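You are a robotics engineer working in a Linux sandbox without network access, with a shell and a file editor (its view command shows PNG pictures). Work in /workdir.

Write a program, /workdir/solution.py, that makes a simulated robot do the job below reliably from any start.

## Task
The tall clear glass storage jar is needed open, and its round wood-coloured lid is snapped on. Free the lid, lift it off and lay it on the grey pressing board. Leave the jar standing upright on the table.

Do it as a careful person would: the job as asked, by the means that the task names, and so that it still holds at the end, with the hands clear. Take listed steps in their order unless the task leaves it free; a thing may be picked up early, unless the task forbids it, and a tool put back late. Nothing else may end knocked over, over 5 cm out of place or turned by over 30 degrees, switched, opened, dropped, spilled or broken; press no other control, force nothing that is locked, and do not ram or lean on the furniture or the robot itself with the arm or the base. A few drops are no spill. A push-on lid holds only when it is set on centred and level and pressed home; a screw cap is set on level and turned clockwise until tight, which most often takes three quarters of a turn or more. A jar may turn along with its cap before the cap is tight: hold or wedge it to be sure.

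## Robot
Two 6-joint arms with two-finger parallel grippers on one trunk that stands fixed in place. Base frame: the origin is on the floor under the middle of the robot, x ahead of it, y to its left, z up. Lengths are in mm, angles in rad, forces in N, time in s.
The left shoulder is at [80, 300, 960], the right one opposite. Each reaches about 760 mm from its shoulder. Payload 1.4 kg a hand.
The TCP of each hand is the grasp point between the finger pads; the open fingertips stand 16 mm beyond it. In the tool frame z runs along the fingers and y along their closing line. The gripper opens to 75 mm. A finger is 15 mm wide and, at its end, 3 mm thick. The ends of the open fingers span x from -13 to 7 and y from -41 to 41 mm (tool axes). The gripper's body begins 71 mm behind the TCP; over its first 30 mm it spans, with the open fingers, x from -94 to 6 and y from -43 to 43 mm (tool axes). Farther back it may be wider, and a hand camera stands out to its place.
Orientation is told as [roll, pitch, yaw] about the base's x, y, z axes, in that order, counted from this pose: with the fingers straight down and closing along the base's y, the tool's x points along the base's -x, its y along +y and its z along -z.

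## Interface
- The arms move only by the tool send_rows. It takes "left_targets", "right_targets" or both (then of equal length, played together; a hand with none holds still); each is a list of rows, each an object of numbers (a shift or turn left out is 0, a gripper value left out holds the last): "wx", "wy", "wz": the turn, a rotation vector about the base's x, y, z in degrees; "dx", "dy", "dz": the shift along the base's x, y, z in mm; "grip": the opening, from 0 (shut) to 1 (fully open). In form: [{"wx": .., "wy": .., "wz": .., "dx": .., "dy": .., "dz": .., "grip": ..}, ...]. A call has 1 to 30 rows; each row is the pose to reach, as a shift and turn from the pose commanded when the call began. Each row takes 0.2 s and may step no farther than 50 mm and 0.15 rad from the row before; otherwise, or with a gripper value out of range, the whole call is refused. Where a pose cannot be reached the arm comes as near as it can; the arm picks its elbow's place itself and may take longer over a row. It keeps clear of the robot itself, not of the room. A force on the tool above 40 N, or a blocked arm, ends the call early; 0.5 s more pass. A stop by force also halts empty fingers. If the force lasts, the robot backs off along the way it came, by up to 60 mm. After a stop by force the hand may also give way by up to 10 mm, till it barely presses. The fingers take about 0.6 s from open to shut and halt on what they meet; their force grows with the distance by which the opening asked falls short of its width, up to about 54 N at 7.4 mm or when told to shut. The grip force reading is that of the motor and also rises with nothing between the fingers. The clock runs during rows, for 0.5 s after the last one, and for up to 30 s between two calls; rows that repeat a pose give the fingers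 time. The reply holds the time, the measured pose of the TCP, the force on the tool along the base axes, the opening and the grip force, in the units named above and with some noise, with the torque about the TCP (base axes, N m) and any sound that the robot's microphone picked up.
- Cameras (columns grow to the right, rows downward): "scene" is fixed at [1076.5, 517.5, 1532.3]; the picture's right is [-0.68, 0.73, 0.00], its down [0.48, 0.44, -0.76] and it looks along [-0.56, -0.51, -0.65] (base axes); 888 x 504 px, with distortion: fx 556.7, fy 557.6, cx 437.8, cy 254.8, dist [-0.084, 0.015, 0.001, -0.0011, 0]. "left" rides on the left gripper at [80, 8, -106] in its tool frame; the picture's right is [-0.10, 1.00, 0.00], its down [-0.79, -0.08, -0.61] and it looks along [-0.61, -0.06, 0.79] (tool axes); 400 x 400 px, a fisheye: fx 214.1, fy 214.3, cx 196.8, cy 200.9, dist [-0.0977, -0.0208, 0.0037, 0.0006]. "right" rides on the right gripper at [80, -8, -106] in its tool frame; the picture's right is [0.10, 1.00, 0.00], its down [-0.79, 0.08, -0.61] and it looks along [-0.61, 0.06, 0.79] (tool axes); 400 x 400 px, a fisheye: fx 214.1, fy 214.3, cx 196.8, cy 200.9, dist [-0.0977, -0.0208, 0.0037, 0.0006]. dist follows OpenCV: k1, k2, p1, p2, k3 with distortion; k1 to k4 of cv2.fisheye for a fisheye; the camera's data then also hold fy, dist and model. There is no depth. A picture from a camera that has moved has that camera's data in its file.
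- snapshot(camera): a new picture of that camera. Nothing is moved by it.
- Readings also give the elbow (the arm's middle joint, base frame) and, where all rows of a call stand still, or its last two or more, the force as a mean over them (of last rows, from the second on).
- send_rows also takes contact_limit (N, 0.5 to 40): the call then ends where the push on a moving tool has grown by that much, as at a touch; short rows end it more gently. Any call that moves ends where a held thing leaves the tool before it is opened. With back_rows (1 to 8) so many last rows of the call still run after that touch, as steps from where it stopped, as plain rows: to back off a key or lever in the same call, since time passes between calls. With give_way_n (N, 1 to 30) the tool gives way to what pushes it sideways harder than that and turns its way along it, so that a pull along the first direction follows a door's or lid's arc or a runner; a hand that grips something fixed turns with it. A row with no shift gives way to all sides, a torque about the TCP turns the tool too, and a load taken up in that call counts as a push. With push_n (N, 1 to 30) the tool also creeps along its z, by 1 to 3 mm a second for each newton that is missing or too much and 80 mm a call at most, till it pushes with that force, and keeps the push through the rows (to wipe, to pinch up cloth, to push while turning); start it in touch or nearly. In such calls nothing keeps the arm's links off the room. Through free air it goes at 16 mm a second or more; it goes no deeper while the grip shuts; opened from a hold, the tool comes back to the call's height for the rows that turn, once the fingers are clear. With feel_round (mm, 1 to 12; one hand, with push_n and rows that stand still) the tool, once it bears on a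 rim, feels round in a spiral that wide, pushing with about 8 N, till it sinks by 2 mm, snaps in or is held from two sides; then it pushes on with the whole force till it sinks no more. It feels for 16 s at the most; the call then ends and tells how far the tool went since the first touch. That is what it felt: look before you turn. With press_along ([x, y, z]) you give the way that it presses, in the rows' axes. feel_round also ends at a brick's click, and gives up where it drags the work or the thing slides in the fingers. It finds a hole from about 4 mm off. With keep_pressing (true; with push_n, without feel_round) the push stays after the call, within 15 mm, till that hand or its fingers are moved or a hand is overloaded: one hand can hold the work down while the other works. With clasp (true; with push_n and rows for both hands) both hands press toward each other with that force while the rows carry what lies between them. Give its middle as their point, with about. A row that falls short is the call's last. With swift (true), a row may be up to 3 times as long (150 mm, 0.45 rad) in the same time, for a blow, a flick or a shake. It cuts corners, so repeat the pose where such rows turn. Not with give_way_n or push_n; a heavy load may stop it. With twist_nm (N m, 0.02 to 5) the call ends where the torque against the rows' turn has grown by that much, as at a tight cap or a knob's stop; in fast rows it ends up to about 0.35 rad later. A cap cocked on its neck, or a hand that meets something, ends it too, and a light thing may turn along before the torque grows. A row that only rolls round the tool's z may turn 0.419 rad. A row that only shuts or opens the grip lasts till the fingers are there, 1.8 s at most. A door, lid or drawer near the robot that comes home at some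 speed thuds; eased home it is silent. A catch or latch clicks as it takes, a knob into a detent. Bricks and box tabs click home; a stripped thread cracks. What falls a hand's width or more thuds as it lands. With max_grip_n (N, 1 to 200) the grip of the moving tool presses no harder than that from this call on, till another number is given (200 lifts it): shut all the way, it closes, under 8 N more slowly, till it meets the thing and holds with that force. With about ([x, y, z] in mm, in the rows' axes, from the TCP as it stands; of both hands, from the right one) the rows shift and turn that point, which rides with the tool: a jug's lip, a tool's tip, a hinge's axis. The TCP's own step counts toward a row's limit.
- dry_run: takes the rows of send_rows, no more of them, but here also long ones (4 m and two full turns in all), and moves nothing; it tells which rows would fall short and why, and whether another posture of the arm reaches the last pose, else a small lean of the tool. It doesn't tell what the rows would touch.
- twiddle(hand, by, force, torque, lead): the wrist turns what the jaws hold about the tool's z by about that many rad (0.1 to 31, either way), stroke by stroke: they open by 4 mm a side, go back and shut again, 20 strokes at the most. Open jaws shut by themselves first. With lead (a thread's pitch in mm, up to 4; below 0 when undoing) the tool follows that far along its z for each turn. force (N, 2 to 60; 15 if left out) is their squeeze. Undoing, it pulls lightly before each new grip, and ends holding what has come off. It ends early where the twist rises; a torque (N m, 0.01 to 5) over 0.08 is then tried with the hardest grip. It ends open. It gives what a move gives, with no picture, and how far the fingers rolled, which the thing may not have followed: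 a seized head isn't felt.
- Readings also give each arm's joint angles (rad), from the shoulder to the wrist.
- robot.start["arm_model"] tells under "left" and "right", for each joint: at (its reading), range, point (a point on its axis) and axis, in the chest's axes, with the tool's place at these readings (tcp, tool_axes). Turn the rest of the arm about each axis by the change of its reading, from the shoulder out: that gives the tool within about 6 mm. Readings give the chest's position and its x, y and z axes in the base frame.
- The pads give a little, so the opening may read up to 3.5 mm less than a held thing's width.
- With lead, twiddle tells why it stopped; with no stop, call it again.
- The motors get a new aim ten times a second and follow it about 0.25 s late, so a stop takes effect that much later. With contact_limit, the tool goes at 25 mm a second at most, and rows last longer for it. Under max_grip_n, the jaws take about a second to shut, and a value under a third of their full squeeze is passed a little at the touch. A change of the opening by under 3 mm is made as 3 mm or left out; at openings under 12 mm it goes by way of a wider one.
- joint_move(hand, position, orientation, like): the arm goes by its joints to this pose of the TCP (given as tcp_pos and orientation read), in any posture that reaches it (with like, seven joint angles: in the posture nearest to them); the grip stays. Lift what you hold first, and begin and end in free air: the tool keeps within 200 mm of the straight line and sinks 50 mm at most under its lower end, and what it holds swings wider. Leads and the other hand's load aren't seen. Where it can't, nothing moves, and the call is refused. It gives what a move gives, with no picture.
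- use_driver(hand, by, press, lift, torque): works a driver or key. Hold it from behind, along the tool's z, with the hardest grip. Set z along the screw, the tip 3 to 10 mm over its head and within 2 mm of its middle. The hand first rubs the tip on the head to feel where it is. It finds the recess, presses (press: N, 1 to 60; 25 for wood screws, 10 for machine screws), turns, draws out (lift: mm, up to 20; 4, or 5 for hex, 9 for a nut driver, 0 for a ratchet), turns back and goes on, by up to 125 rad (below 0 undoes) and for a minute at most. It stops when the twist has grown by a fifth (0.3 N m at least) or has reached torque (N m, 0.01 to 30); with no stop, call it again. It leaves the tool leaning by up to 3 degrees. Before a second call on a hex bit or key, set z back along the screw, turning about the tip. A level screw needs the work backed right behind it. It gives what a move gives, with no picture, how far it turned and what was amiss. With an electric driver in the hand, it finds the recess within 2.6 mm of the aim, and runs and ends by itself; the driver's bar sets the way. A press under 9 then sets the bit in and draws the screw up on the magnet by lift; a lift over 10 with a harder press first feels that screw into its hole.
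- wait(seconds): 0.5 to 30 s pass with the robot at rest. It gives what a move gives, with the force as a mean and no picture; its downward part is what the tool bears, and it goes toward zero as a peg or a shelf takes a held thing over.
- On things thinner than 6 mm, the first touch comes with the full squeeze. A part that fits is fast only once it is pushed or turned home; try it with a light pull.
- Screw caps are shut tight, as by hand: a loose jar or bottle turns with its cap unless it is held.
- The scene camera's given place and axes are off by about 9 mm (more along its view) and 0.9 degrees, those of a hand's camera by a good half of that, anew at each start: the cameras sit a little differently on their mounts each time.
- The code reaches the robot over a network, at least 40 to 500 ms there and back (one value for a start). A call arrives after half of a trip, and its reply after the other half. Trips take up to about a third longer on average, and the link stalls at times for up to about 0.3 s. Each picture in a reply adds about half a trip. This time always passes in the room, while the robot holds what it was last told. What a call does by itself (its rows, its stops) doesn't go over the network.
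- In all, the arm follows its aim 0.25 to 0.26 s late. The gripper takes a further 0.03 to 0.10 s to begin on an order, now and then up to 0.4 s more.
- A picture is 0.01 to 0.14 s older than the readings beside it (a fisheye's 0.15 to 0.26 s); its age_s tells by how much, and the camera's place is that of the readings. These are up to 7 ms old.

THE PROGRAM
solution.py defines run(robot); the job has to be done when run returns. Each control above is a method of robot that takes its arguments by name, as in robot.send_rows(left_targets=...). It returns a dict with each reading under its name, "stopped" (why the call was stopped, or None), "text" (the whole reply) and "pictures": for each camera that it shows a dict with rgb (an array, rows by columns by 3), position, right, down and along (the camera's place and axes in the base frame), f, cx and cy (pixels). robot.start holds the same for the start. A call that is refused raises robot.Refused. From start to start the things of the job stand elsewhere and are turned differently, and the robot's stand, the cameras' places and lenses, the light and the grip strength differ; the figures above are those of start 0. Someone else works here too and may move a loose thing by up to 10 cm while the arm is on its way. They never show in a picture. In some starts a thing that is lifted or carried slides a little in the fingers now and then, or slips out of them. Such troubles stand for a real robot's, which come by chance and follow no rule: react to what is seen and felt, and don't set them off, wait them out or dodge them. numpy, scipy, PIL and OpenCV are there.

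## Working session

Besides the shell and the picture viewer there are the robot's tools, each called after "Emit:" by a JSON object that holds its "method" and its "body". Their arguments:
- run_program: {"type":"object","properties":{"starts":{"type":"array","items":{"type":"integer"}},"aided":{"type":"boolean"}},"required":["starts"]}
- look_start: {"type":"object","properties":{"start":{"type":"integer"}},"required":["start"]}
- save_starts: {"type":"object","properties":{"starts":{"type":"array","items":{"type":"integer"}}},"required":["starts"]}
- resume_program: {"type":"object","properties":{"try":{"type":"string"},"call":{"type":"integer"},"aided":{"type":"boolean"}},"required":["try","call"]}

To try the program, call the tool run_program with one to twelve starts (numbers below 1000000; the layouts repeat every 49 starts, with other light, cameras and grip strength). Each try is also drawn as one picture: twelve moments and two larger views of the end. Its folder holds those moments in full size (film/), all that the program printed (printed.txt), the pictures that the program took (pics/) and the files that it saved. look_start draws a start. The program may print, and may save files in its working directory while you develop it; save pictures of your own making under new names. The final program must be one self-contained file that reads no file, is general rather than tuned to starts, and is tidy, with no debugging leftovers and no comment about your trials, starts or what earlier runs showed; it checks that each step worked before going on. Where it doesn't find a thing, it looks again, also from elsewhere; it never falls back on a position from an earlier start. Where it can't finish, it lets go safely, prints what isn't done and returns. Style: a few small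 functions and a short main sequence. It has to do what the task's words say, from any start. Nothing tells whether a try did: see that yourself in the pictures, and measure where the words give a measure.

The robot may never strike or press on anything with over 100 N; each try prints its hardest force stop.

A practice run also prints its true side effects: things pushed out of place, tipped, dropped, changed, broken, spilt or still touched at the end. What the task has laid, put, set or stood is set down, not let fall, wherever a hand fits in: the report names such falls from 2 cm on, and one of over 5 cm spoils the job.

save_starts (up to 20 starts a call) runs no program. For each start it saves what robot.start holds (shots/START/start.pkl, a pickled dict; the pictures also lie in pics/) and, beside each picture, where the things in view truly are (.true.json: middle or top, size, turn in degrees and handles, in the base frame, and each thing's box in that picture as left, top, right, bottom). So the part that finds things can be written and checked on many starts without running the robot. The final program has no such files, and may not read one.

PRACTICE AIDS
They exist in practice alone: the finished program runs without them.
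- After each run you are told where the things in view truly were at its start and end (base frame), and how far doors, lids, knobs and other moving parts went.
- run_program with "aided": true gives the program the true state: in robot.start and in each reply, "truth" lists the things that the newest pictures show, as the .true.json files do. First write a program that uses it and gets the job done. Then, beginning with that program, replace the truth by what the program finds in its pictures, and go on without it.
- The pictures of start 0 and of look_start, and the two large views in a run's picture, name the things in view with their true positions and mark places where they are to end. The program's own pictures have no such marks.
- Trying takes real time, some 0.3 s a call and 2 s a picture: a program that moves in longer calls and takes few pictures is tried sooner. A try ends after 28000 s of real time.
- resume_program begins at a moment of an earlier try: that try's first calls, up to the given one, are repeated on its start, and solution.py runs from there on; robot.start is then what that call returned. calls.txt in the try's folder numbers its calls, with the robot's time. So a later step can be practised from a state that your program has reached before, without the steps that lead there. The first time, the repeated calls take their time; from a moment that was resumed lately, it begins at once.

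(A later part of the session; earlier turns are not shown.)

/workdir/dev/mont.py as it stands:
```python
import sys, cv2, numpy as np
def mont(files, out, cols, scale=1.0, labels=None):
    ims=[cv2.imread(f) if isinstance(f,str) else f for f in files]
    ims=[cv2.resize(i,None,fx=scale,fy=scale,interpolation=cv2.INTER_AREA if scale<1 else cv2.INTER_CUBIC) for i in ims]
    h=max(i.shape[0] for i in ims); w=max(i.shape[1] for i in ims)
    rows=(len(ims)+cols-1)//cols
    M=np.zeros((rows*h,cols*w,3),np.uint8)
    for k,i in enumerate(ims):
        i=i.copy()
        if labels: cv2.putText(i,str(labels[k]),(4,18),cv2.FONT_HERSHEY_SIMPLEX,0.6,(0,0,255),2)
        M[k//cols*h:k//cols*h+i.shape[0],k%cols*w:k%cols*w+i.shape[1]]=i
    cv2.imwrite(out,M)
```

Emit:
{"method": "run_program", "body": {"starts": [5,18,21,40,35,46,12,17], "aided": true}}

```text
start 5: the program ran to its end; ended at 24 s after 19 calls; force stops 0; side effects: none; picture: runs/007_start5/film.png
truly, at the start (base frame, mm): glass storage jar middle [575.0, 111.0, 832.0], turned 61.0 degrees; pressing board top [810.0, 160.0, 761.0], turned -90.0 degrees; lid middle [575.0, 111.0, 917.0], turned 61.0 degrees
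truly, at the end (base frame, mm): glass storage jar middle [575.0, 111.0, 832.0], turned 61.0 degrees; pressing board top [810.0, 160.0, 761.0], turned -90.0 degrees; lid middle [575.0, 111.0, 917.0], turned 61.0 degrees; pressing board middle [810.0, 160.0, 756.0], turned -90.0 degrees
truly, parts that move: iron heat dial turns from 0 (shut) to 270 (open) degrees: 0 at the start, 0 to 0 on the way, 0 at the end
## look t 4.4 stopped: None []
    l [ 541.8  195.7 1021.2] cmd-p [ 1.7  1.8 -1.3] dR [-0.3  0.3 -0.2] F [1.0, -0.2, 0.4] T [0.02, 0.05, 0.07] w 75.0 gf 0.1
    r [ 540.2   24.2 1021.2] cmd-p [ 3.3  0.3 -1.3] dR [ 0.1 -0.1  0.2] F [-11.7, -5.0, -4.4] T [-0.03, -0.02, -0.06] w 75.0 gf 0.1
    [('glass', [575.0, 111.0, 832.0], 0, [750.0, 914.0]), ('lid', [575.0, 111.0, 917.0], 0, [904.0, 930.0])]
## near t 9.9 stopped: None []
    l [549.1 171.1 937. ] cmd-p [ 4.   0.1 -2.1] dR [ 0.3 -0.2  0.2] F [-6.3, 1.4, -0.5] T [-0.05, 0.02, -0.06] w 75.0 gf 0.1
    r [553.6  49.1 940.7] cmd-p [-0.5  1.7 -5.8] dR [-0.5  0.6 -0.3] F [-11.4, -6.3, -2.0] T [0.11, -0.08, 0.09] w 75.0 gf 0.1
    [('glass', [575.0, 111.0, 832.0], 0, [750.0, 914.0]), ('lid', [575.0, 111.0, 917.0], 0, [904.0, 930.0])]
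## pinch above t 19.6 stopped: None []
    l [ 467.   101.4 1022. ] cmd-p [-1.6  0.3 -5. ] dR [ 0.8 -0.1  0. ] F [0.2, 0.3, 1.7] T [-0.02, 0.08, -0.07] w 75.0 gf 0.1
    r [ 305.5 -298.7 1054.2] cmd-p [-5.5 -1.3 -4.2] dR [ 0.   0.6 -0.2] F [2.1, 1.0, 1.6] T [0.0, -0.07, 0.04] w 75.0 gf 0.1
    [('glass', [575.0, 111.0, 832.0], 0, [750.0, 914.0]), ('lid', [575.0, 111.0, 917.0], 0, [904.0, 930.0])]
## pinch near t 21.4 stopped: None []
    l [468.9 100.9 940.8] cmd-p [-3.5  0.8 -3.8] dR [0.9 0.3 0. ] F [1.2, -0.4, 2.4] T [0.02, 0.1, -0.09] w 75.0 gf 0.1
    r [ 305.4 -298.7 1054.1] cmd-p [-5.4 -1.3 -4.1] dR [ 0.   0.5 -0.1] F [1.1, 0.9, 1.7] T [-0.01, -0.04, 0.01] w 75.0 gf 0.1
    [('glass', [575.0, 111.0, 832.0], 0, [750.0, 914.0]), ('lid', [575.0, 111.0, 917.0], 0, [904.0, 930.0])]
## pinch back t 23.4 stopped: None []
    l [434.   98.8 933. ] cmd-p [-3.5 -0.1  4. ] dR [-0.7 -0.8  0.2] F [3.5, -2.5, -3.0] T [0.09, 0.07, -0.1] w 75.0 gf 0.0
    r [ 305.4 -298.7 1054.1] cmd-p [-5.4 -1.3 -4.1] dR [ 0.   0.5 -0.1] F [0.8, 0.0, 1.2] T [0.02, -0.04, 0.04] w 75.0 gf 0.0
    [('glass', [575.0, 111.0, 832.0], 0, [750.0, 914.0]), ('lid', [575.0, 111.0, 917.0], 0, [904.0, 930.0])]

start 18: the program ran to its end; ended at 26 s after 19 calls; force stops 0; side effects: none; picture: runs/007_start18/film.png
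truly, at the start (base frame, mm): glass storage jar middle [362.0, 67.0, 832.0], turned 11.0 degrees; pressing board top [679.0, 202.0, 761.0], turned 179.0 degrees; lid middle [362.0, 67.0, 917.0], turned 11.0 degrees; accessory drawer middle [636.0, -367.0, 778.0], slid to 0.0 (shut 0.0, open 56.0); upper basket panel middle [714.0, -256.0, 822.0], its own corners [[596.0, -159.0, 789.0], [602.0, -363.0, 833.0], [835.0, -354.0, 839.0], [807.0, -208.0, 762.0]], 89% lying open; start and stop button middle [717.0, -390.0, 936.0], slid to -0.0 (shut 0.0, open 2.0); reverse button middle [712.0, -387.0, 968.0], slid to -0.0 (shut 0.0, open 2.0); needle up and down button middle [709.0, -387.0, 989.0], slid to -0.0 (shut 0.0, open 2.0); speed slider middle [703.0, -444.0, 1004.0], slid to 0.0 (shut 0.0, open 42.0); presser foot middle [755.0, -349.0, 852.0], slid to 1.0 (shut 0.0, open 9.0); sewing machine middle [707.0, -463.0, 920.0], turned -90.0 degrees; stitch length dial middle [665.0, -611.0, 900.0], turned to 60.0 degrees (shut 0.0, open 120.0); stitch dial middle [683.0, -611.0, 984.0], turned to 0.0 degrees (shut 0.0, open 120.0)
truly, at the end (base frame, mm): glass storage jar middle [362.0, 67.0, 832.0], turned 11.0 degrees; pressing board top [679.0, 202.0, 761.0], turned 179.0 degrees; lid middle [362.0, 67.0, 917.0], turned 11.0 degrees; accessory drawer middle [636.0, -367.0, 778.0], slid to 0.0 (shut 0.0, open 56.0)
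truly, parts that move: accessory drawer slides from 0 (shut) to 56 (open) mm: 0 at the start, 0 to 0 on the way, 0 at the end; start and stop button slides from 0 (shut) to 2 (open) mm: -0 at the start, -0 to -0 on the way, -0 at the end; reverse button slides from 0 (shut) to 2 (open) mm: -0 at the start, -0 to -0 on the way, -0 at the end; needle up and down button slides from 0 (shut) to 2 (open) mm: -0 at the start, -0 to -0 on the way, -0 at the end; speed slider slides from 0 (shut) to 42 (open) mm: 0 at the start, 0 to 0 on the way, 0 at the end; presser foot slides from 0 (shut) to 9 (open) mm: 1 at the start, 1 to 1 on the way, 1 at the end; stitch length dial turns from 0 (shut) to 120 (open) degrees: 60 at the start, 60 to 60 on the way, 60 at the end; stitch dial turns from 0 (shut) to 120 (open) degrees: 0 at the start, 0 to 0 on the way, 0 at the end
## look t 5.1 stopped: None []
    l [ 329.9  153.2 1022.9] cmd-p [ 0.6  0.3 -3. ] dR [-0.4  0.2 -0.5] F [0.3, -0.1, 3.1] T [0.07, 0.08, 0.01] w 75.0 gf 0.1
    r [ 328.6  -21.1 1004.6] cmd-p [ 1.9  1.6 15.3] dR [-0.3  0.2  0.5] F [1.0, 1.1, 3.1] T [-0.09, 0.07, -0.12] w 75.0 gf 0.1
    [('glass', [362.0, 67.0, 832.0], 0, [750.0, 914.0]), ('lid', [362.0, 67.0, 917.0], 0, [904.0, 930.0])]
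## near t 11.5 stopped: None []
    l [335.  127.4 933. ] cmd-p [ 5.1 -0.2  1.9] dR [ 0.  -0.4  0.2] F [-4.3, 0.5, -0.3] T [-0.03, 0.05, -0.04] w 75.0 gf 0.1
    r [334.5   2.4 914.7] cmd-p [ 5.6  4.4 20.2] dR [ 0.2 -0.4 -0.4] F [-4.3, -3.8, 0.1] T [-0.01, 0.03, 0.08] w 75.0 gf 0.0
    [('glass', [362.0, 67.0, 832.0], 0, [750.0, 914.0]), ('lid', [362.0, 67.0, 917.0], 0, [904.0, 930.0])]
## pinch above t 21.6 stopped: None []
    l [ 254.3   91.7 1017.8] cmd-p [ 0.4 -0.6 -0.8] dR [ 0.6 -0.5 -0.3] F [0.3, 1.5, 1.9] T [0.05, 0.1, -0.09] w 75.0 gf 0.1
    r [ 298.3 -298.1 1030. ] cmd-p [ 1.7 -1.9 20. ] dR [-0.6  0.4 -0.1] F [-1.4, 1.8, -2.8] T [0.04, -0.06, -0.04] w 75.0 gf 0.0
    [('glass', [362.0, 67.0, 832.0], 0, [750.0, 914.0]), ('lid', [362.0, 67.0, 917.0], 0, [904.0, 930.0])]
## pinch near t 23.6 stopped: None []
    l [255.7  89.4 939.6] cmd-p [-1.   1.7 -2.6] dR [ 0.8 -0.1  0.1] F [-1.1, -0.4, 3.7] T [-0.02, 0.05, -0.02] w 75.0 gf 0.2
    r [ 298.4 -298.1 1030.2] cmd-p [ 1.6 -1.9 19.8] dR [-0.6  0.4 -0.1] F [-1.8, 1.7, -2.6] T [0.04, -0.04, -0.02] w 75.0 gf 0.1
    [('glass', [362.0, 67.0, 832.0], 0, [750.0, 914.0]), ('lid', [362.0, 67.0, 917.0], 0, [904.0, 930.0])]
## pinch back t 26.1 stopped: None []
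    l [220.2  97.4 934.6] cmd-p [0.3 1.4 2.4] dR [-0.1 -0.6  0.3] F [0.0, -2.7, -2.9] T [-0.01, 0.07, -0.08] w 75.0 gf 0.1
    r [ 298.5 -298.2 1030.3] cmd-p [ 1.5 -1.8 19.7] dR [-0.6  0.4 -0.1] F [-1.5, 1.2, -2.8] T [0.03, -0.04, -0.04] w 75.0 gf 0.1
    [('glass', [362.0, 67.0, 832.0], 0, [750.0, 914.0]), ('lid', [362.0, 67.0, 917.0], 0, [904.0, 930.0])]

start 21: the program ran to its end; ended at 18 s after 19 calls; force stops 0; side effects: none; picture: runs/007_start21/film.png
truly, at the start (base frame, mm): glass storage jar middle [458.0, -180.0, 832.0], turned 179.0 degrees; pressing board top [800.0, 71.0, 761.0], turned 83.0 degrees; lid middle [458.0, -180.0, 917.0], turned 179.0 degrees
truly, at the end (base frame, mm): glass storage jar middle [458.0, -180.0, 832.0], turned 179.0 degrees; pressing board top [800.0, 71.0, 761.0], turned 83.0 degrees; lid middle [458.0, -180.0, 917.0], turned 179.0 degrees
truly, parts that move: accessory drawer slides from 0 (shut) to 56 (open) mm: 0 at the start, 0 to 0 on the way, 0 at the end
## look t 4.2 stopped: None []
    l [ 425.   -90.1 1022.2] cmd-p [ 1.5 -3.4 -2.3] dR [-0.3 -0.3 -0.8] F [-6.0, 6.1, -2.2] T [0.02, 0.0, 0.07] w 75.0 gf 0.0
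    r [ 426.2 -266.2 1018.2] cmd-p [ 0.3 -0.3  1.7] dR [ 0.5 -0.1  0.2] F [-6.1, 4.0, -3.1] T [-0.04, -0.05, -0.02] w 75.0 gf 0.1
    [('glass', [458.0, -180.0, 832.0], 0, [750.0, 914.0]), ('lid', [458.0, -180.0, 917.0], 0, [904.0, 930.0])]
## near t 8.0 stopped: None []
    l [ 436.9 -118.3  939.4] cmd-p [-0.8 -1.5 -4.5] dR [0.4 0.6 0.2] F [-4.6, 3.9, 0.0] T [-0.08, -0.07, -0.09] w 75.0 gf 0.1
    r [ 437.3 -241.9  935.6] cmd-p [-1.2  1.7 -0.7] dR [-0.4  0.1  0.2] F [1.0, -0.5, -0.3] T [0.04, 0.05, 0.05] w 75.0 gf 0.1
    [('glass', [458.0, -180.0, 832.0], 0, [750.0, 914.0]), ('lid', [458.0, -180.0, 917.0], 0, [904.0, 930.0])]
## pinch above t 15.8 stopped: None []
    l [ 359.  -132.6 1023.1] cmd-p [-0.4 -0.3 -6.1] dR [ 1.  -0.4 -0.2] F [0.4, 1.0, 1.9] T [0.02, 0.06, -0.08] w 75.0 gf 0.1
    r [ 303.8 -301.3 1052.7] cmd-p [-3.8  1.3 -2.7] dR [ 0.2  0.5 -0.4] F [0.8, -1.2, 1.4] T [0.0, -0.06, 0.03] w 75.0 gf 0.1
    [('glass', [458.0, -180.0, 832.0], 0, [750.0, 914.0]), ('lid', [458.0, -180.0, 917.0], 0, [904.0, 930.0])]
## pinch near t 16.9 stopped: None []
    l [ 361.7 -133.1  937.1] cmd-p [-3.1  0.2 -0.1] dR [ 0.5 -0.1  0.1] F [0.4, -1.4, 1.8] T [0.03, 0.12, 0.05] w 75.0 gf 0.1
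    r [ 303.8 -301.2 1052.7] cmd-p [-3.8  1.2 -2.7] dR [ 0.2  0.5 -0.4] F [0.6, -2.7, 1.2] T [0.05, -0.05, 0.04] w 75.0 gf 0.1
    [('glass', [458.0, -180.0, 832.0], 0, [750.0, 914.0]), ('lid', [458.0, -180.0, 917.0], 0, [904.0, 930.0])]
## pinch back t 17.9 stopped: None []
    l [ 330.3 -117.6  926.4] cmd-p [-3.4 -0.4 10.6] dR [-1.5 -0.4  0.3] F [2.1, -5.6, -3.2] T [0.11, 0.05, -0.1] w 75.0 gf 0.1
    r [ 303.8 -301.2 1052.6] cmd-p [-3.8  1.2 -2.6] dR [ 0.2  0.5 -0.4] F [1.0, -1.4, 1.3] T [0.02, -0.06, 0.02] w 75.0 gf 0.0
    [('glass', [458.0, -180.0, 832.0], 0, [750.0, 914.0]), ('lid', [458.0, -180.0, 917.0], 0, [904.0, 930.0])]

start 40: the program ran to its end; ended at 18 s after 19 calls; force stops 0; side effects: none; picture: runs/007_start40/film.png
truly, at the start (base frame, mm): glass storage jar middle [341.0, -120.0, 832.0], turned 50.0 degrees; pressing board top [678.0, 58.0, 761.0], turned -98.0 degrees; lid middle [341.0, -120.0, 917.0], turned 50.0 degrees
truly, at the end (base frame, mm): glass storage jar middle [341.0, -120.0, 832.0], turned 50.0 degrees; pressing board top [678.0, 58.0, 761.0], turned -98.0 degrees; lid middle [341.0, -120.0, 917.0], turned 50.0 degrees
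truly, parts that move: accessory drawer slides from 0 (shut) to 56 (open) mm: 0 at the start, 0 to 0 on the way, 0 at the end
## look t 4.0 stopped: None []
    l [ 311.3  -32.1 1024. ] cmd-p [-1.8 -1.4 -4.1] dR [ 0.1  0.3 -0.7] F [2.6, 0.0, 2.6] T [0.06, 0.07, 0.03] w 74.9 gf 0.1
    r [ 310.  -205.9 1022.2] cmd-p [-0.5 -0.6 -2.3] dR [0.3 0.5 0.4] F [3.2, 0.6, 3.1] T [-0.08, 0.17, -0.04] w 74.9 gf 0.0
    [('glass', [341.0, -120.0, 832.0], 0, [750.0, 914.0]), ('lid', [341.0, -120.0, 917.0], 0, [904.0, 930.0])]
## near t 7.9 stopped: None []
    l [318.6 -56.8 934.8] cmd-p [ 0.5 -3.   0.1] dR [-0.2 -0.3  0.2] F [-1.5, 4.6, -0.2] T [-0.01, -0.02, -0.01] w 74.9 gf 0.0
    r [ 320.1 -180.7  938.9] cmd-p [-1.   0.5 -4. ] dR [-0.3  0.4 -0.3] F [-0.4, -1.8, 1.7] T [0.05, 0.0, 0.05] w 74.9 gf 0.1
    [('glass', [341.0, -120.0, 832.0], 0, [750.0, 914.0]), ('lid', [341.0, -120.0, 917.0], 0, [904.0, 930.0])]
## pinch above t 15.8 stopped: None []
    l [ 247.4  -62.2 1020.3] cmd-p [-0.5 -0.8 -3.3] dR [ 0.8 -0.4  0.1] F [0.5, -1.6, 3.2] T [0.06, 0.1, -0.04] w 74.9 gf 0.2
    r [ 300.1 -299.9 1048.8] cmd-p [-0.1 -0.1  1.2] dR [-0.2  0.3 -0.5] F [-1.8, 0.8, -2.9] T [0.02, -0.08, 0.04] w 74.9 gf 0.1
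    [('glass', [341.0, -120.0, 832.0], 0, [750.0, 914.0]), ('lid', [341.0, -120.0, 917.0], 0, [904.0, 930.0])]
## pinch near t 17.1 stopped: None []
    l [246.8 -65.4 939.1] cmd-p [ 0.1  2.4 -2.1] dR [ 0.5 -0.3 -0.1] F [0.8, -0.9, 3.1] T [0.02, 0.03, 0.01] w 74.9 gf 0.1
    r [ 300.2 -300.1 1048.8] cmd-p [-0.2  0.1  1.2] dR [-0.2  0.3 -0.5] F [-2.6, 0.5, -2.9] T [-0.02, -0.1, 0.03] w 74.9 gf 0.1
    [('glass', [341.0, -120.0, 832.0], 0, [750.0, 914.0]), ('lid', [341.0, -120.0, 917.0], 0, [904.0, 930.0])]
## pinch back t 18.3 stopped: None []
    l [216.8 -48.1 934.9] cmd-p [0.2 3.2 2.1] dR [-0.  -0.1  0.2] F [1.4, -2.1, -2.7] T [-0.03, -0.02, -0.09] w 74.9 gf 0.1
    r [ 300.2 -299.9 1048.9] cmd-p [-0.2 -0.1  1.1] dR [-0.2  0.3 -0.5] F [-2.1, 0.0, -2.3] T [-0.01, -0.04, 0.05] w 74.9 gf 0.1
    [('glass', [341.0, -120.0, 832.0], 0, [750.0, 914.0]), ('lid', [341.0, -120.0, 917.0], 0, [904.0, 930.0])]

start 35: the program ran to its end; ended at 21 s after 19 calls; force stops 0; side effects: none; picture: runs/007_start35/film.png
truly, at the start (base frame, mm): glass storage jar middle [429.0, 137.0, 832.0], turned 23.0 degrees; pressing board top [762.0, 137.0, 761.0], turned 8.0 degrees; lid middle [429.0, 137.0, 917.0], turned 23.0 degrees; accessory drawer middle [736.0, -367.0, 778.0], slid to 0.0 (shut 0.0, open 56.0); lower basket panel middle [814.0, -257.0, 821.0], its own corners [[696.0, -160.0, 789.0], [702.0, -364.0, 832.0], [935.0, -356.0, 837.0], [903.0, -214.0, 770.0]], 89% lying open; upper basket panel middle [814.0, -256.0, 822.0], its own corners [[696.0, -159.0, 789.0], [702.0, -363.0, 833.0], [935.0, -354.0, 839.0], [907.0, -208.0, 762.0]], 89% lying open; speed slider middle [803.0, -444.0, 1004.0], slid to 0.0 (shut 0.0, open 42.0)
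truly, at the end (base frame, mm): glass storage jar middle [429.0, 137.0, 832.0], turned 23.0 degrees; pressing board top [762.0, 137.0, 761.0], turned 8.0 degrees; lid middle [429.0, 137.0, 917.0], turned 23.0 degrees
truly, parts that move: accessory drawer slides from 0 (shut) to 56 (open) mm: 0 at the start, 0 to 0 on the way, 0 at the end; speed slider slides from 0 (shut) to 42 (open) mm: 0 at the start, 0 to 0 on the way, 0 at the end
## look t 4.8 stopped: None []
    l [ 394.9  223.2 1017.3] cmd-p [2.6 0.3 2.6] dR [-0.2 -0.3 -0. ] F [-3.0, -2.5, -0.9] T [0.05, 0.1, 0.09] w 75.1 gf 0.0
    r [ 399.1   49.3 1007.7] cmd-p [-1.6  1.2 12.2] dR [-0.2  0.2  0.9] F [-2.6, -1.7, 0.7] T [-0.02, 0.07, -0.09] w 75.1 gf 0.1
    [('glass', [429.0, 137.0, 832.0], 0, [750.0, 914.0]), ('lid', [429.0, 137.0, 917.0], 0, [904.0, 930.0])]
## near t 9.2 stopped: None []
    l [408.1 197.5 939.6] cmd-p [-1.  -0.3 -4.7] dR [0.6 0.7 0.2] F [-1.3, 0.8, 1.7] T [-0.08, 0.03, -0.07] w 75.1 gf 0.1
    r [406.3  75.6 921.1] cmd-p [ 0.8  1.2 13.8] dR [-0.5  0.5 -0.1] F [-5.3, -5.9, 0.1] T [0.04, -0.11, 0.08] w 75.1 gf 0.1
    [('glass', [429.0, 137.0, 832.0], 0, [750.0, 914.0]), ('lid', [429.0, 137.0, 917.0], 0, [904.0, 930.0])]
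## pinch above t 17.8 stopped: None []
    l [ 319.3  134.7 1018.3] cmd-p [-0.3  0.1 -1.3] dR [ 0.6 -0.3  0.1] F [-0.7, -1.4, 2.2] T [0.02, 0.1, -0.02] w 75.1 gf 0.1
    r [ 300.6 -298.1 1030.7] cmd-p [-0.6 -1.9 19.3] dR [-0.4 -0.3 -0.1] F [0.0, 0.2, -1.4] T [0.05, -0.06, -0.03] w 75.1 gf 0.1
    [('glass', [429.0, 137.0, 832.0], 0, [750.0, 914.0]), ('lid', [429.0, 137.0, 917.0], 0, [904.0, 930.0])]
## pinch near t 19.2 stopped: None []
    l [320.5 131.9 937.8] cmd-p [-1.5  2.9 -0.8] dR [ 0.9 -0.   0.1] F [1.0, -0.1, 1.6] T [0.03, 0.1, -0.09] w 75.1 gf 0.1
    r [ 300.6 -298.  1030.8] cmd-p [-0.6 -2.  19.2] dR [-0.4 -0.3 -0.1] F [0.1, 1.2, -1.9] T [0.04, -0.08, -0.03] w 75.1 gf 0.0
    [('glass', [429.0, 137.0, 832.0], 0, [750.0, 914.0]), ('lid', [429.0, 137.0, 917.0], 0, [904.0, 930.0])]
## pinch back t 20.7 stopped: None []
    l [283.7 130.2 934.1] cmd-p [0.3 3.8 2.9] dR [ 0.2 -0.3  0.1] F [2.0, -2.5, -1.9] T [-0.02, 0.06, -0.11] w 75.1 gf 0.1
    r [ 300.7 -298.1 1030.9] cmd-p [-0.7 -1.9 19.1] dR [-0.4 -0.3 -0.1] F [0.6, 1.6, -2.2] T [0.0, -0.04, -0.03] w 75.1 gf 0.1
    [('glass', [429.0, 137.0, 832.0], 0, [750.0, 914.0]), ('lid', [429.0, 137.0, 917.0], 0, [904.0, 930.0])]

start 46: the program ran to its end; ended at 24 s after 19 calls; force stops 0; side effects: none; picture: runs/007_start46/film.png
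truly, at the start (base frame, mm): glass storage jar middle [547.0, -122.0, 832.0], turned 111.0 degrees; pressing board top [760.0, 160.0, 761.0], turned -90.0 degrees; lid middle [547.0, -122.0, 917.0], turned 111.0 degrees
truly, at the end (base frame, mm): glass storage jar middle [547.0, -122.0, 832.0], turned 111.0 degrees; pressing board top [760.0, 160.0, 761.0], turned -90.0 degrees; lid middle [547.0, -122.0, 917.0], turned 111.0 degrees; upper basket panel middle [764.0, -306.0, 822.0], its own corners [[646.0, -209.0, 789.0], [652.0, -413.0, 833.0], [885.0, -405.0, 839.0], [857.0, -258.0, 762.0]], 89% lying open; lower basket panel middle [764.0, -307.0, 821.0], its own corners [[646.0, -210.0, 789.0], [652.0, -414.0, 832.0], [885.0, -406.0, 837.0], [853.0, -264.0, 770.0]], 89% lying open
truly, parts that move: accessory drawer slides from 0 (shut) to 56 (open) mm: 0 at the start, 0 to 0 on the way, 0 at the end; speed slider slides from 0 (shut) to 42 (open) mm: 0 at the start, 0 to 0 on the way, 0 at the end; presser foot slides from 0 (shut) to 9 (open) mm: 1 at the start, 1 to 1 on the way, 1 at the end
## look t 4.4 stopped: None []
    l [ 510.3  -35.4 1021.6] cmd-p [ 5.2 -0.1 -1.7] dR [-0.2 -0.7 -0.1] F [-9.7, 4.4, -2.3] T [0.09, 0.16, 0.12] w 75.1 gf 0.0
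    r [ 515.7 -206.8 1022.7] cmd-p [-0.2 -1.7 -2.8] dR [0.3 0.4 0.2] F [5.7, -1.7, 2.3] T [-0.09, 0.11, -0.02] w 75.1 gf 0.0
    [('glass', [547.0, -122.0, 832.0], 0, [750.0, 914.0]), ('lid', [547.0, -122.0, 917.0], 0, [904.0, 930.0])]
## near t 9.9 stopped: None []
    l [525.6 -59.6 940.4] cmd-p [-0.5 -2.2 -5.5] dR [0.7 0.8 0.2] F [-10.5, 5.8, -2.2] T [-0.07, -0.09, -0.09] w 75.1 gf 0.1
    r [ 523.  -182.8  939.1] cmd-p [ 2.1  0.6 -4.2] dR [-0.4  0.5  0.1] F [-2.8, 0.1, 0.3] T [0.05, 0.01, 0.03] w 75.1 gf 0.0
    [('glass', [547.0, -122.0, 832.0], 0, [750.0, 914.0]), ('lid', [547.0, -122.0, 917.0], 0, [904.0, 930.0])]
## pinch above t 19.6 stopped: None []
    l [ 442.8  -90.6 1023.6] cmd-p [-1.6 -1.2 -6.6] dR [ 0.6 -0.1 -0. ] F [0.7, 0.2, 2.7] T [0.02, 0.13, -0.03] w 75.1 gf 0.2
    r [ 303.5 -301.5 1051.1] cmd-p [-3.5  1.5 -1.1] dR [-0.1  0.5 -0.2] F [1.3, -1.1, 1.9] T [0.0, -0.04, 0.07] w 75.1 gf 0.0
    [('glass', [547.0, -122.0, 832.0], 0, [750.0, 914.0]), ('lid', [547.0, -122.0, 917.0], 0, [904.0, 930.0])]
## pinch near t 21.3 stopped: None []
    l [442.2 -92.4 941.2] cmd-p [-1.   0.6 -4.2] dR [ 0.9 -0.3  0.4] F [1.8, -2.5, 1.5] T [0.02, 0.13, -0.04] w 75.1 gf 0.1
    r [ 303.4 -301.5 1051. ] cmd-p [-3.4  1.5 -1. ] dR [-0.1  0.5 -0.2] F [0.4, -1.5, 1.4] T [0.0, -0.08, 0.03] w 75.1 gf 0.0
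    [('glass', [547.0, -122.0, 832.0], 0, [750.0, 914.0]), ('lid', [547.0, -122.0, 917.0], 0, [904.0, 930.0])]
## pinch back t 23.4 stopped: None []
    l [407.4 -83.3 928.9] cmd-p [0.2 1.  8.1] dR [-1.2 -0.8  0.6] F [3.3, -6.7, -3.6] T [0.22, 0.1, -0.08] w 75.1 gf 0.1
    r [ 303.4 -301.4 1051. ] cmd-p [-3.4  1.4 -1. ] dR [-0.1  0.5 -0.2] F [1.5, -1.8, 0.2] T [0.0, -0.03, 0.04] w 75.1 gf 0.1
    [('glass', [547.0, -122.0, 832.0], 0, [750.0, 914.0]), ('lid', [547.0, -122.0, 917.0], 0, [904.0, 930.0])]

start 12: the program ran to its end; ended at 20 s after 19 calls; force stops 0; side effects: none; picture: runs/007_start12/film.png
truly, at the start (base frame, mm): glass storage jar middle [485.0, 51.0, 832.0], turned 172.0 degrees; pressing board top [766.0, 104.0, 761.0], turned -89.0 degrees; lid middle [485.0, 51.0, 917.0], turned 172.0 degrees
truly, at the end (base frame, mm): glass storage jar middle [485.0, 51.0, 832.0], turned 172.0 degrees; pressing board top [766.0, 104.0, 761.0], turned -89.0 degrees; lid middle [485.0, 51.0, 917.0], turned 172.0 degrees
## look t 4.3 stopped: None []
    l [ 449.8  137.5 1019.2] cmd-p [ 3.7 -0.   0.7] dR [-0.4 -0.2 -0.1] F [-2.2, -1.1, -0.7] T [0.09, 0.07, 0.08] w 75.1 gf 0.0
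    r [ 450.1  -36.9 1021.8] cmd-p [ 3.4  1.4 -1.9] dR [ 0.2 -0.2  0.3] F [-4.1, -0.8, -0.5] T [-0.03, 0.06, -0.1] w 75.1 gf 0.0
    [('glass', [485.0, 51.0, 832.0], 0, [750.0, 914.0]), ('lid', [485.0, 51.0, 917.0], 0, [904.0, 930.0])]
## near t 8.8 stopped: None []
    l [457.3 112.2 934.6] cmd-p [ 5.8 -1.   0.3] dR [ 0.1 -0.3  0. ] F [-4.6, 1.3, -0.4] T [-0.03, 0.03, -0.02] w 75.1 gf 0.2
    r [461.2 -11.9 936.6] cmd-p [ 1.9  2.7 -1.7] dR [-0.  -0.1 -0.2] F [-4.0, -3.1, -0.7] T [0.06, -0.03, 0.11] w 75.1 gf 0.0
    [('glass', [485.0, 51.0, 832.0], 0, [750.0, 914.0]), ('lid', [485.0, 51.0, 917.0], 0, [904.0, 930.0])]
## pinch above t 17.4 stopped: None []
    l [ 374.4   61.8 1019.8] cmd-p [ 1.1 -0.5 -2.8] dR [ 0.7 -0.2  0.2] F [-0.1, -1.1, 2.8] T [0.0, 0.07, -0.04] w 75.1 gf 0.1
    r [ 300.6 -298.3 1048.2] cmd-p [-0.6 -1.7  1.8] dR [-0.4 -0.4 -0.2] F [0.2, 0.5, -2.6] T [0.02, -0.02, 0.0] w 75.1 gf 0.1
    [('glass', [485.0, 51.0, 832.0], 0, [750.0, 914.0]), ('lid', [485.0, 51.0, 917.0], 0, [904.0, 930.0])]
## pinch near t 18.8 stopped: None []
    l [377.4  61.4 938.8] cmd-p [-1.9 -0.1 -1.8] dR [0.7 0.2 0.1] F [0.2, -0.4, 2.0] T [0.03, 0.09, -0.04] w 75.1 gf 0.0
    r [ 300.6 -298.  1048.1] cmd-p [-0.6 -2.   1.9] dR [-0.4 -0.2 -0.2] F [-0.5, 0.0, -2.8] T [0.04, -0.04, 0.03] w 75.1 gf 0.2
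    [('glass', [485.0, 51.0, 832.0], 0, [750.0, 914.0]), ('lid', [485.0, 51.0, 917.0], 0, [904.0, 930.0])]
## pinch back t 20.3 stopped: None []
    l [343.5  65.1 935.3] cmd-p [-2.9 -0.5  1.7] dR [0.  0.1 0.2] F [1.6, -3.4, -3.8] T [-0.06, -0.01, -0.05] w 75.1 gf 0.1
    r [ 300.6 -298.1 1048.1] cmd-p [-0.6 -1.9  1.9] dR [-0.4 -0.2 -0.2] F [0.3, 0.6, -2.4] T [0.05, -0.02, 0.04] w 75.1 gf 0.0
    [('glass', [485.0, 51.0, 832.0], 0, [750.0, 914.0]), ('lid', [485.0, 51.0, 917.0], 0, [904.0, 930.0])]

start 17: the program ran to its end; ended at 23 s after 19 calls; force stops 0; side effects: none; picture: runs/007_start17/film.png
truly, at the start (base frame, mm): glass storage jar middle [448.0, -139.0, 832.0], turned 151.0 degrees; pressing board top [663.0, 176.0, 761.0], turned 175.0 degrees; lid middle [448.0, -139.0, 917.0], turned 151.0 degrees
truly, at the end (base frame, mm): glass storage jar middle [448.0, -139.0, 832.0], turned 151.0 degrees; pressing board top [663.0, 176.0, 761.0], turned 175.0 degrees; lid middle [448.0, -139.0, 917.0], turned 151.0 degrees
truly, parts that move: accessory drawer slides from 0 (shut) to 56 (open) mm: 0 at the start, 0 to 0 on the way, 0 at the end; start and stop button slides from 0 (shut) to 2 (open) mm: -0 at the start, -0 to -0 on the way, -0 at the end; speed slider slides from 0 (shut) to 42 (open) mm: 0 at the start, 0 to 0 on the way, 0 at the end; presser foot slides from 0 (shut) to 9 (open) mm: 1 at the start, 1 to 1 on the way, 1 at the end
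## look t 4.6 stopped: None []
    l [ 416.1  -52.8 1026.3] cmd-p [ 0.4  0.3 -6.4] dR [ 0.2  0.2 -0.1] F [-1.2, -0.1, 2.5] T [0.07, 0.08, 0.09] w 75.1 gf 0.0
    r [ 414.3 -225.2 1018.9] cmd-p [ 2.2 -0.3  1. ] dR [ 0.4 -0.   0.2] F [-3.9, 1.3, -1.5] T [-0.1, 0.04, -0.03] w 75.1 gf 0.0
    [('glass', [448.0, -139.0, 832.0], 0, [750.0, 914.0]), ('lid', [448.0, -139.0, 917.0], 0, [904.0, 930.0])]
## near t 10.0 stopped: None []
    l [425.9 -77.4 937.8] cmd-p [ 0.2 -1.4 -2.9] dR [0.3 0.4 0.3] F [-3.0, 3.0, 0.3] T [-0.03, -0.01, -0.05] w 75.1 gf 0.1
    r [ 426.2 -200.6  938.6] cmd-p [-0.1  1.4 -3.7] dR [-0.3  0.6  0.1] F [-1.1, -0.6, 0.2] T [0.06, 0.03, 0.06] w 75.1 gf 0.0
    [('glass', [448.0, -139.0, 832.0], 0, [750.0, 914.0]), ('lid', [448.0, -139.0, 917.0], 0, [904.0, 930.0])]
## pinch above t 19.5 stopped: None []
    l [ 347.3  -94.5 1021.6] cmd-p [-0.2 -0.6 -4.6] dR [ 1.  -0.3  0.1] F [-0.9, 3.3, 1.3] T [-0.07, 0.11, -0.06] w 75.1 gf 0.1
    r [ 302.9 -299.9 1048.5] cmd-p [-2.9 -0.1  1.5] dR [-0.1 -0.  -0.3] F [0.6, -1.2, -1.8] T [0.04, -0.06, 0.04] w 75.1 gf 0.1
    [('glass', [448.0, -139.0, 832.0], 0, [750.0, 914.0]), ('lid', [448.0, -139.0, 917.0], 0, [904.0, 930.0])]
## pinch near t 21.3 stopped: None []
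    l [350.2 -94.9 941.4] cmd-p [-3.1 -0.2 -4.4] dR [ 1.1 -0.1 -0.1] F [1.4, 0.4, 3.0] T [0.01, 0.1, -0.06] w 75.1 gf 0.0
    r [ 302.9 -299.9 1048.6] cmd-p [-2.9 -0.1  1.4] dR [-0.1 -0.  -0.3] F [1.0, -1.0, -0.3] T [0.02, -0.12, 0.05] w 75.1 gf 0.0
    [('glass', [448.0, -139.0, 832.0], 0, [750.0, 914.0]), ('lid', [448.0, -139.0, 917.0], 0, [904.0, 930.0])]
## pinch back t 23.2 stopped: None []
    l [318.  -81.6 930.6] cmd-p [-2.9  0.5  6.4] dR [-1.2 -0.4  0.1] F [1.8, -5.1, -1.9] T [0.1, 0.02, -0.05] w 75.1 gf 0.2
    r [ 302.9 -299.9 1048.7] cmd-p [-2.9 -0.1  1.3] dR [-0.1 -0.  -0.3] F [0.8, -1.6, -1.0] T [0.06, -0.06, 0.06] w 75.1 gf 0.0
    [('glass', [448.0, -139.0, 832.0], 0, [750.0, 914.0]), ('lid', [448.0, -139.0, 917.0], 0, [904.0, 930.0])]
```

```bash
cd /workdir; python3 -c "
import sys,pickle; sys.path.insert(0,'dev')
from mont import mont
ims=[];L=[]
for s in [5,18,21,40,35,46,12,17]:
    log=pickle.load(open(f'runs/007_start{s}/log.pkl','rb'))
    P=[(c,p) for r in log[1:] for c,p in r['pictures'].items() if c!='scene']
    for c,p in P: ims.append(p['rgb'][::-1,::-1,::-1][110:370,70:330]);L.append(f'{s}{c[0]}')
mont(ims,'dev/m0.png',6,0.95,L)
"
```

```text
(no output)
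```

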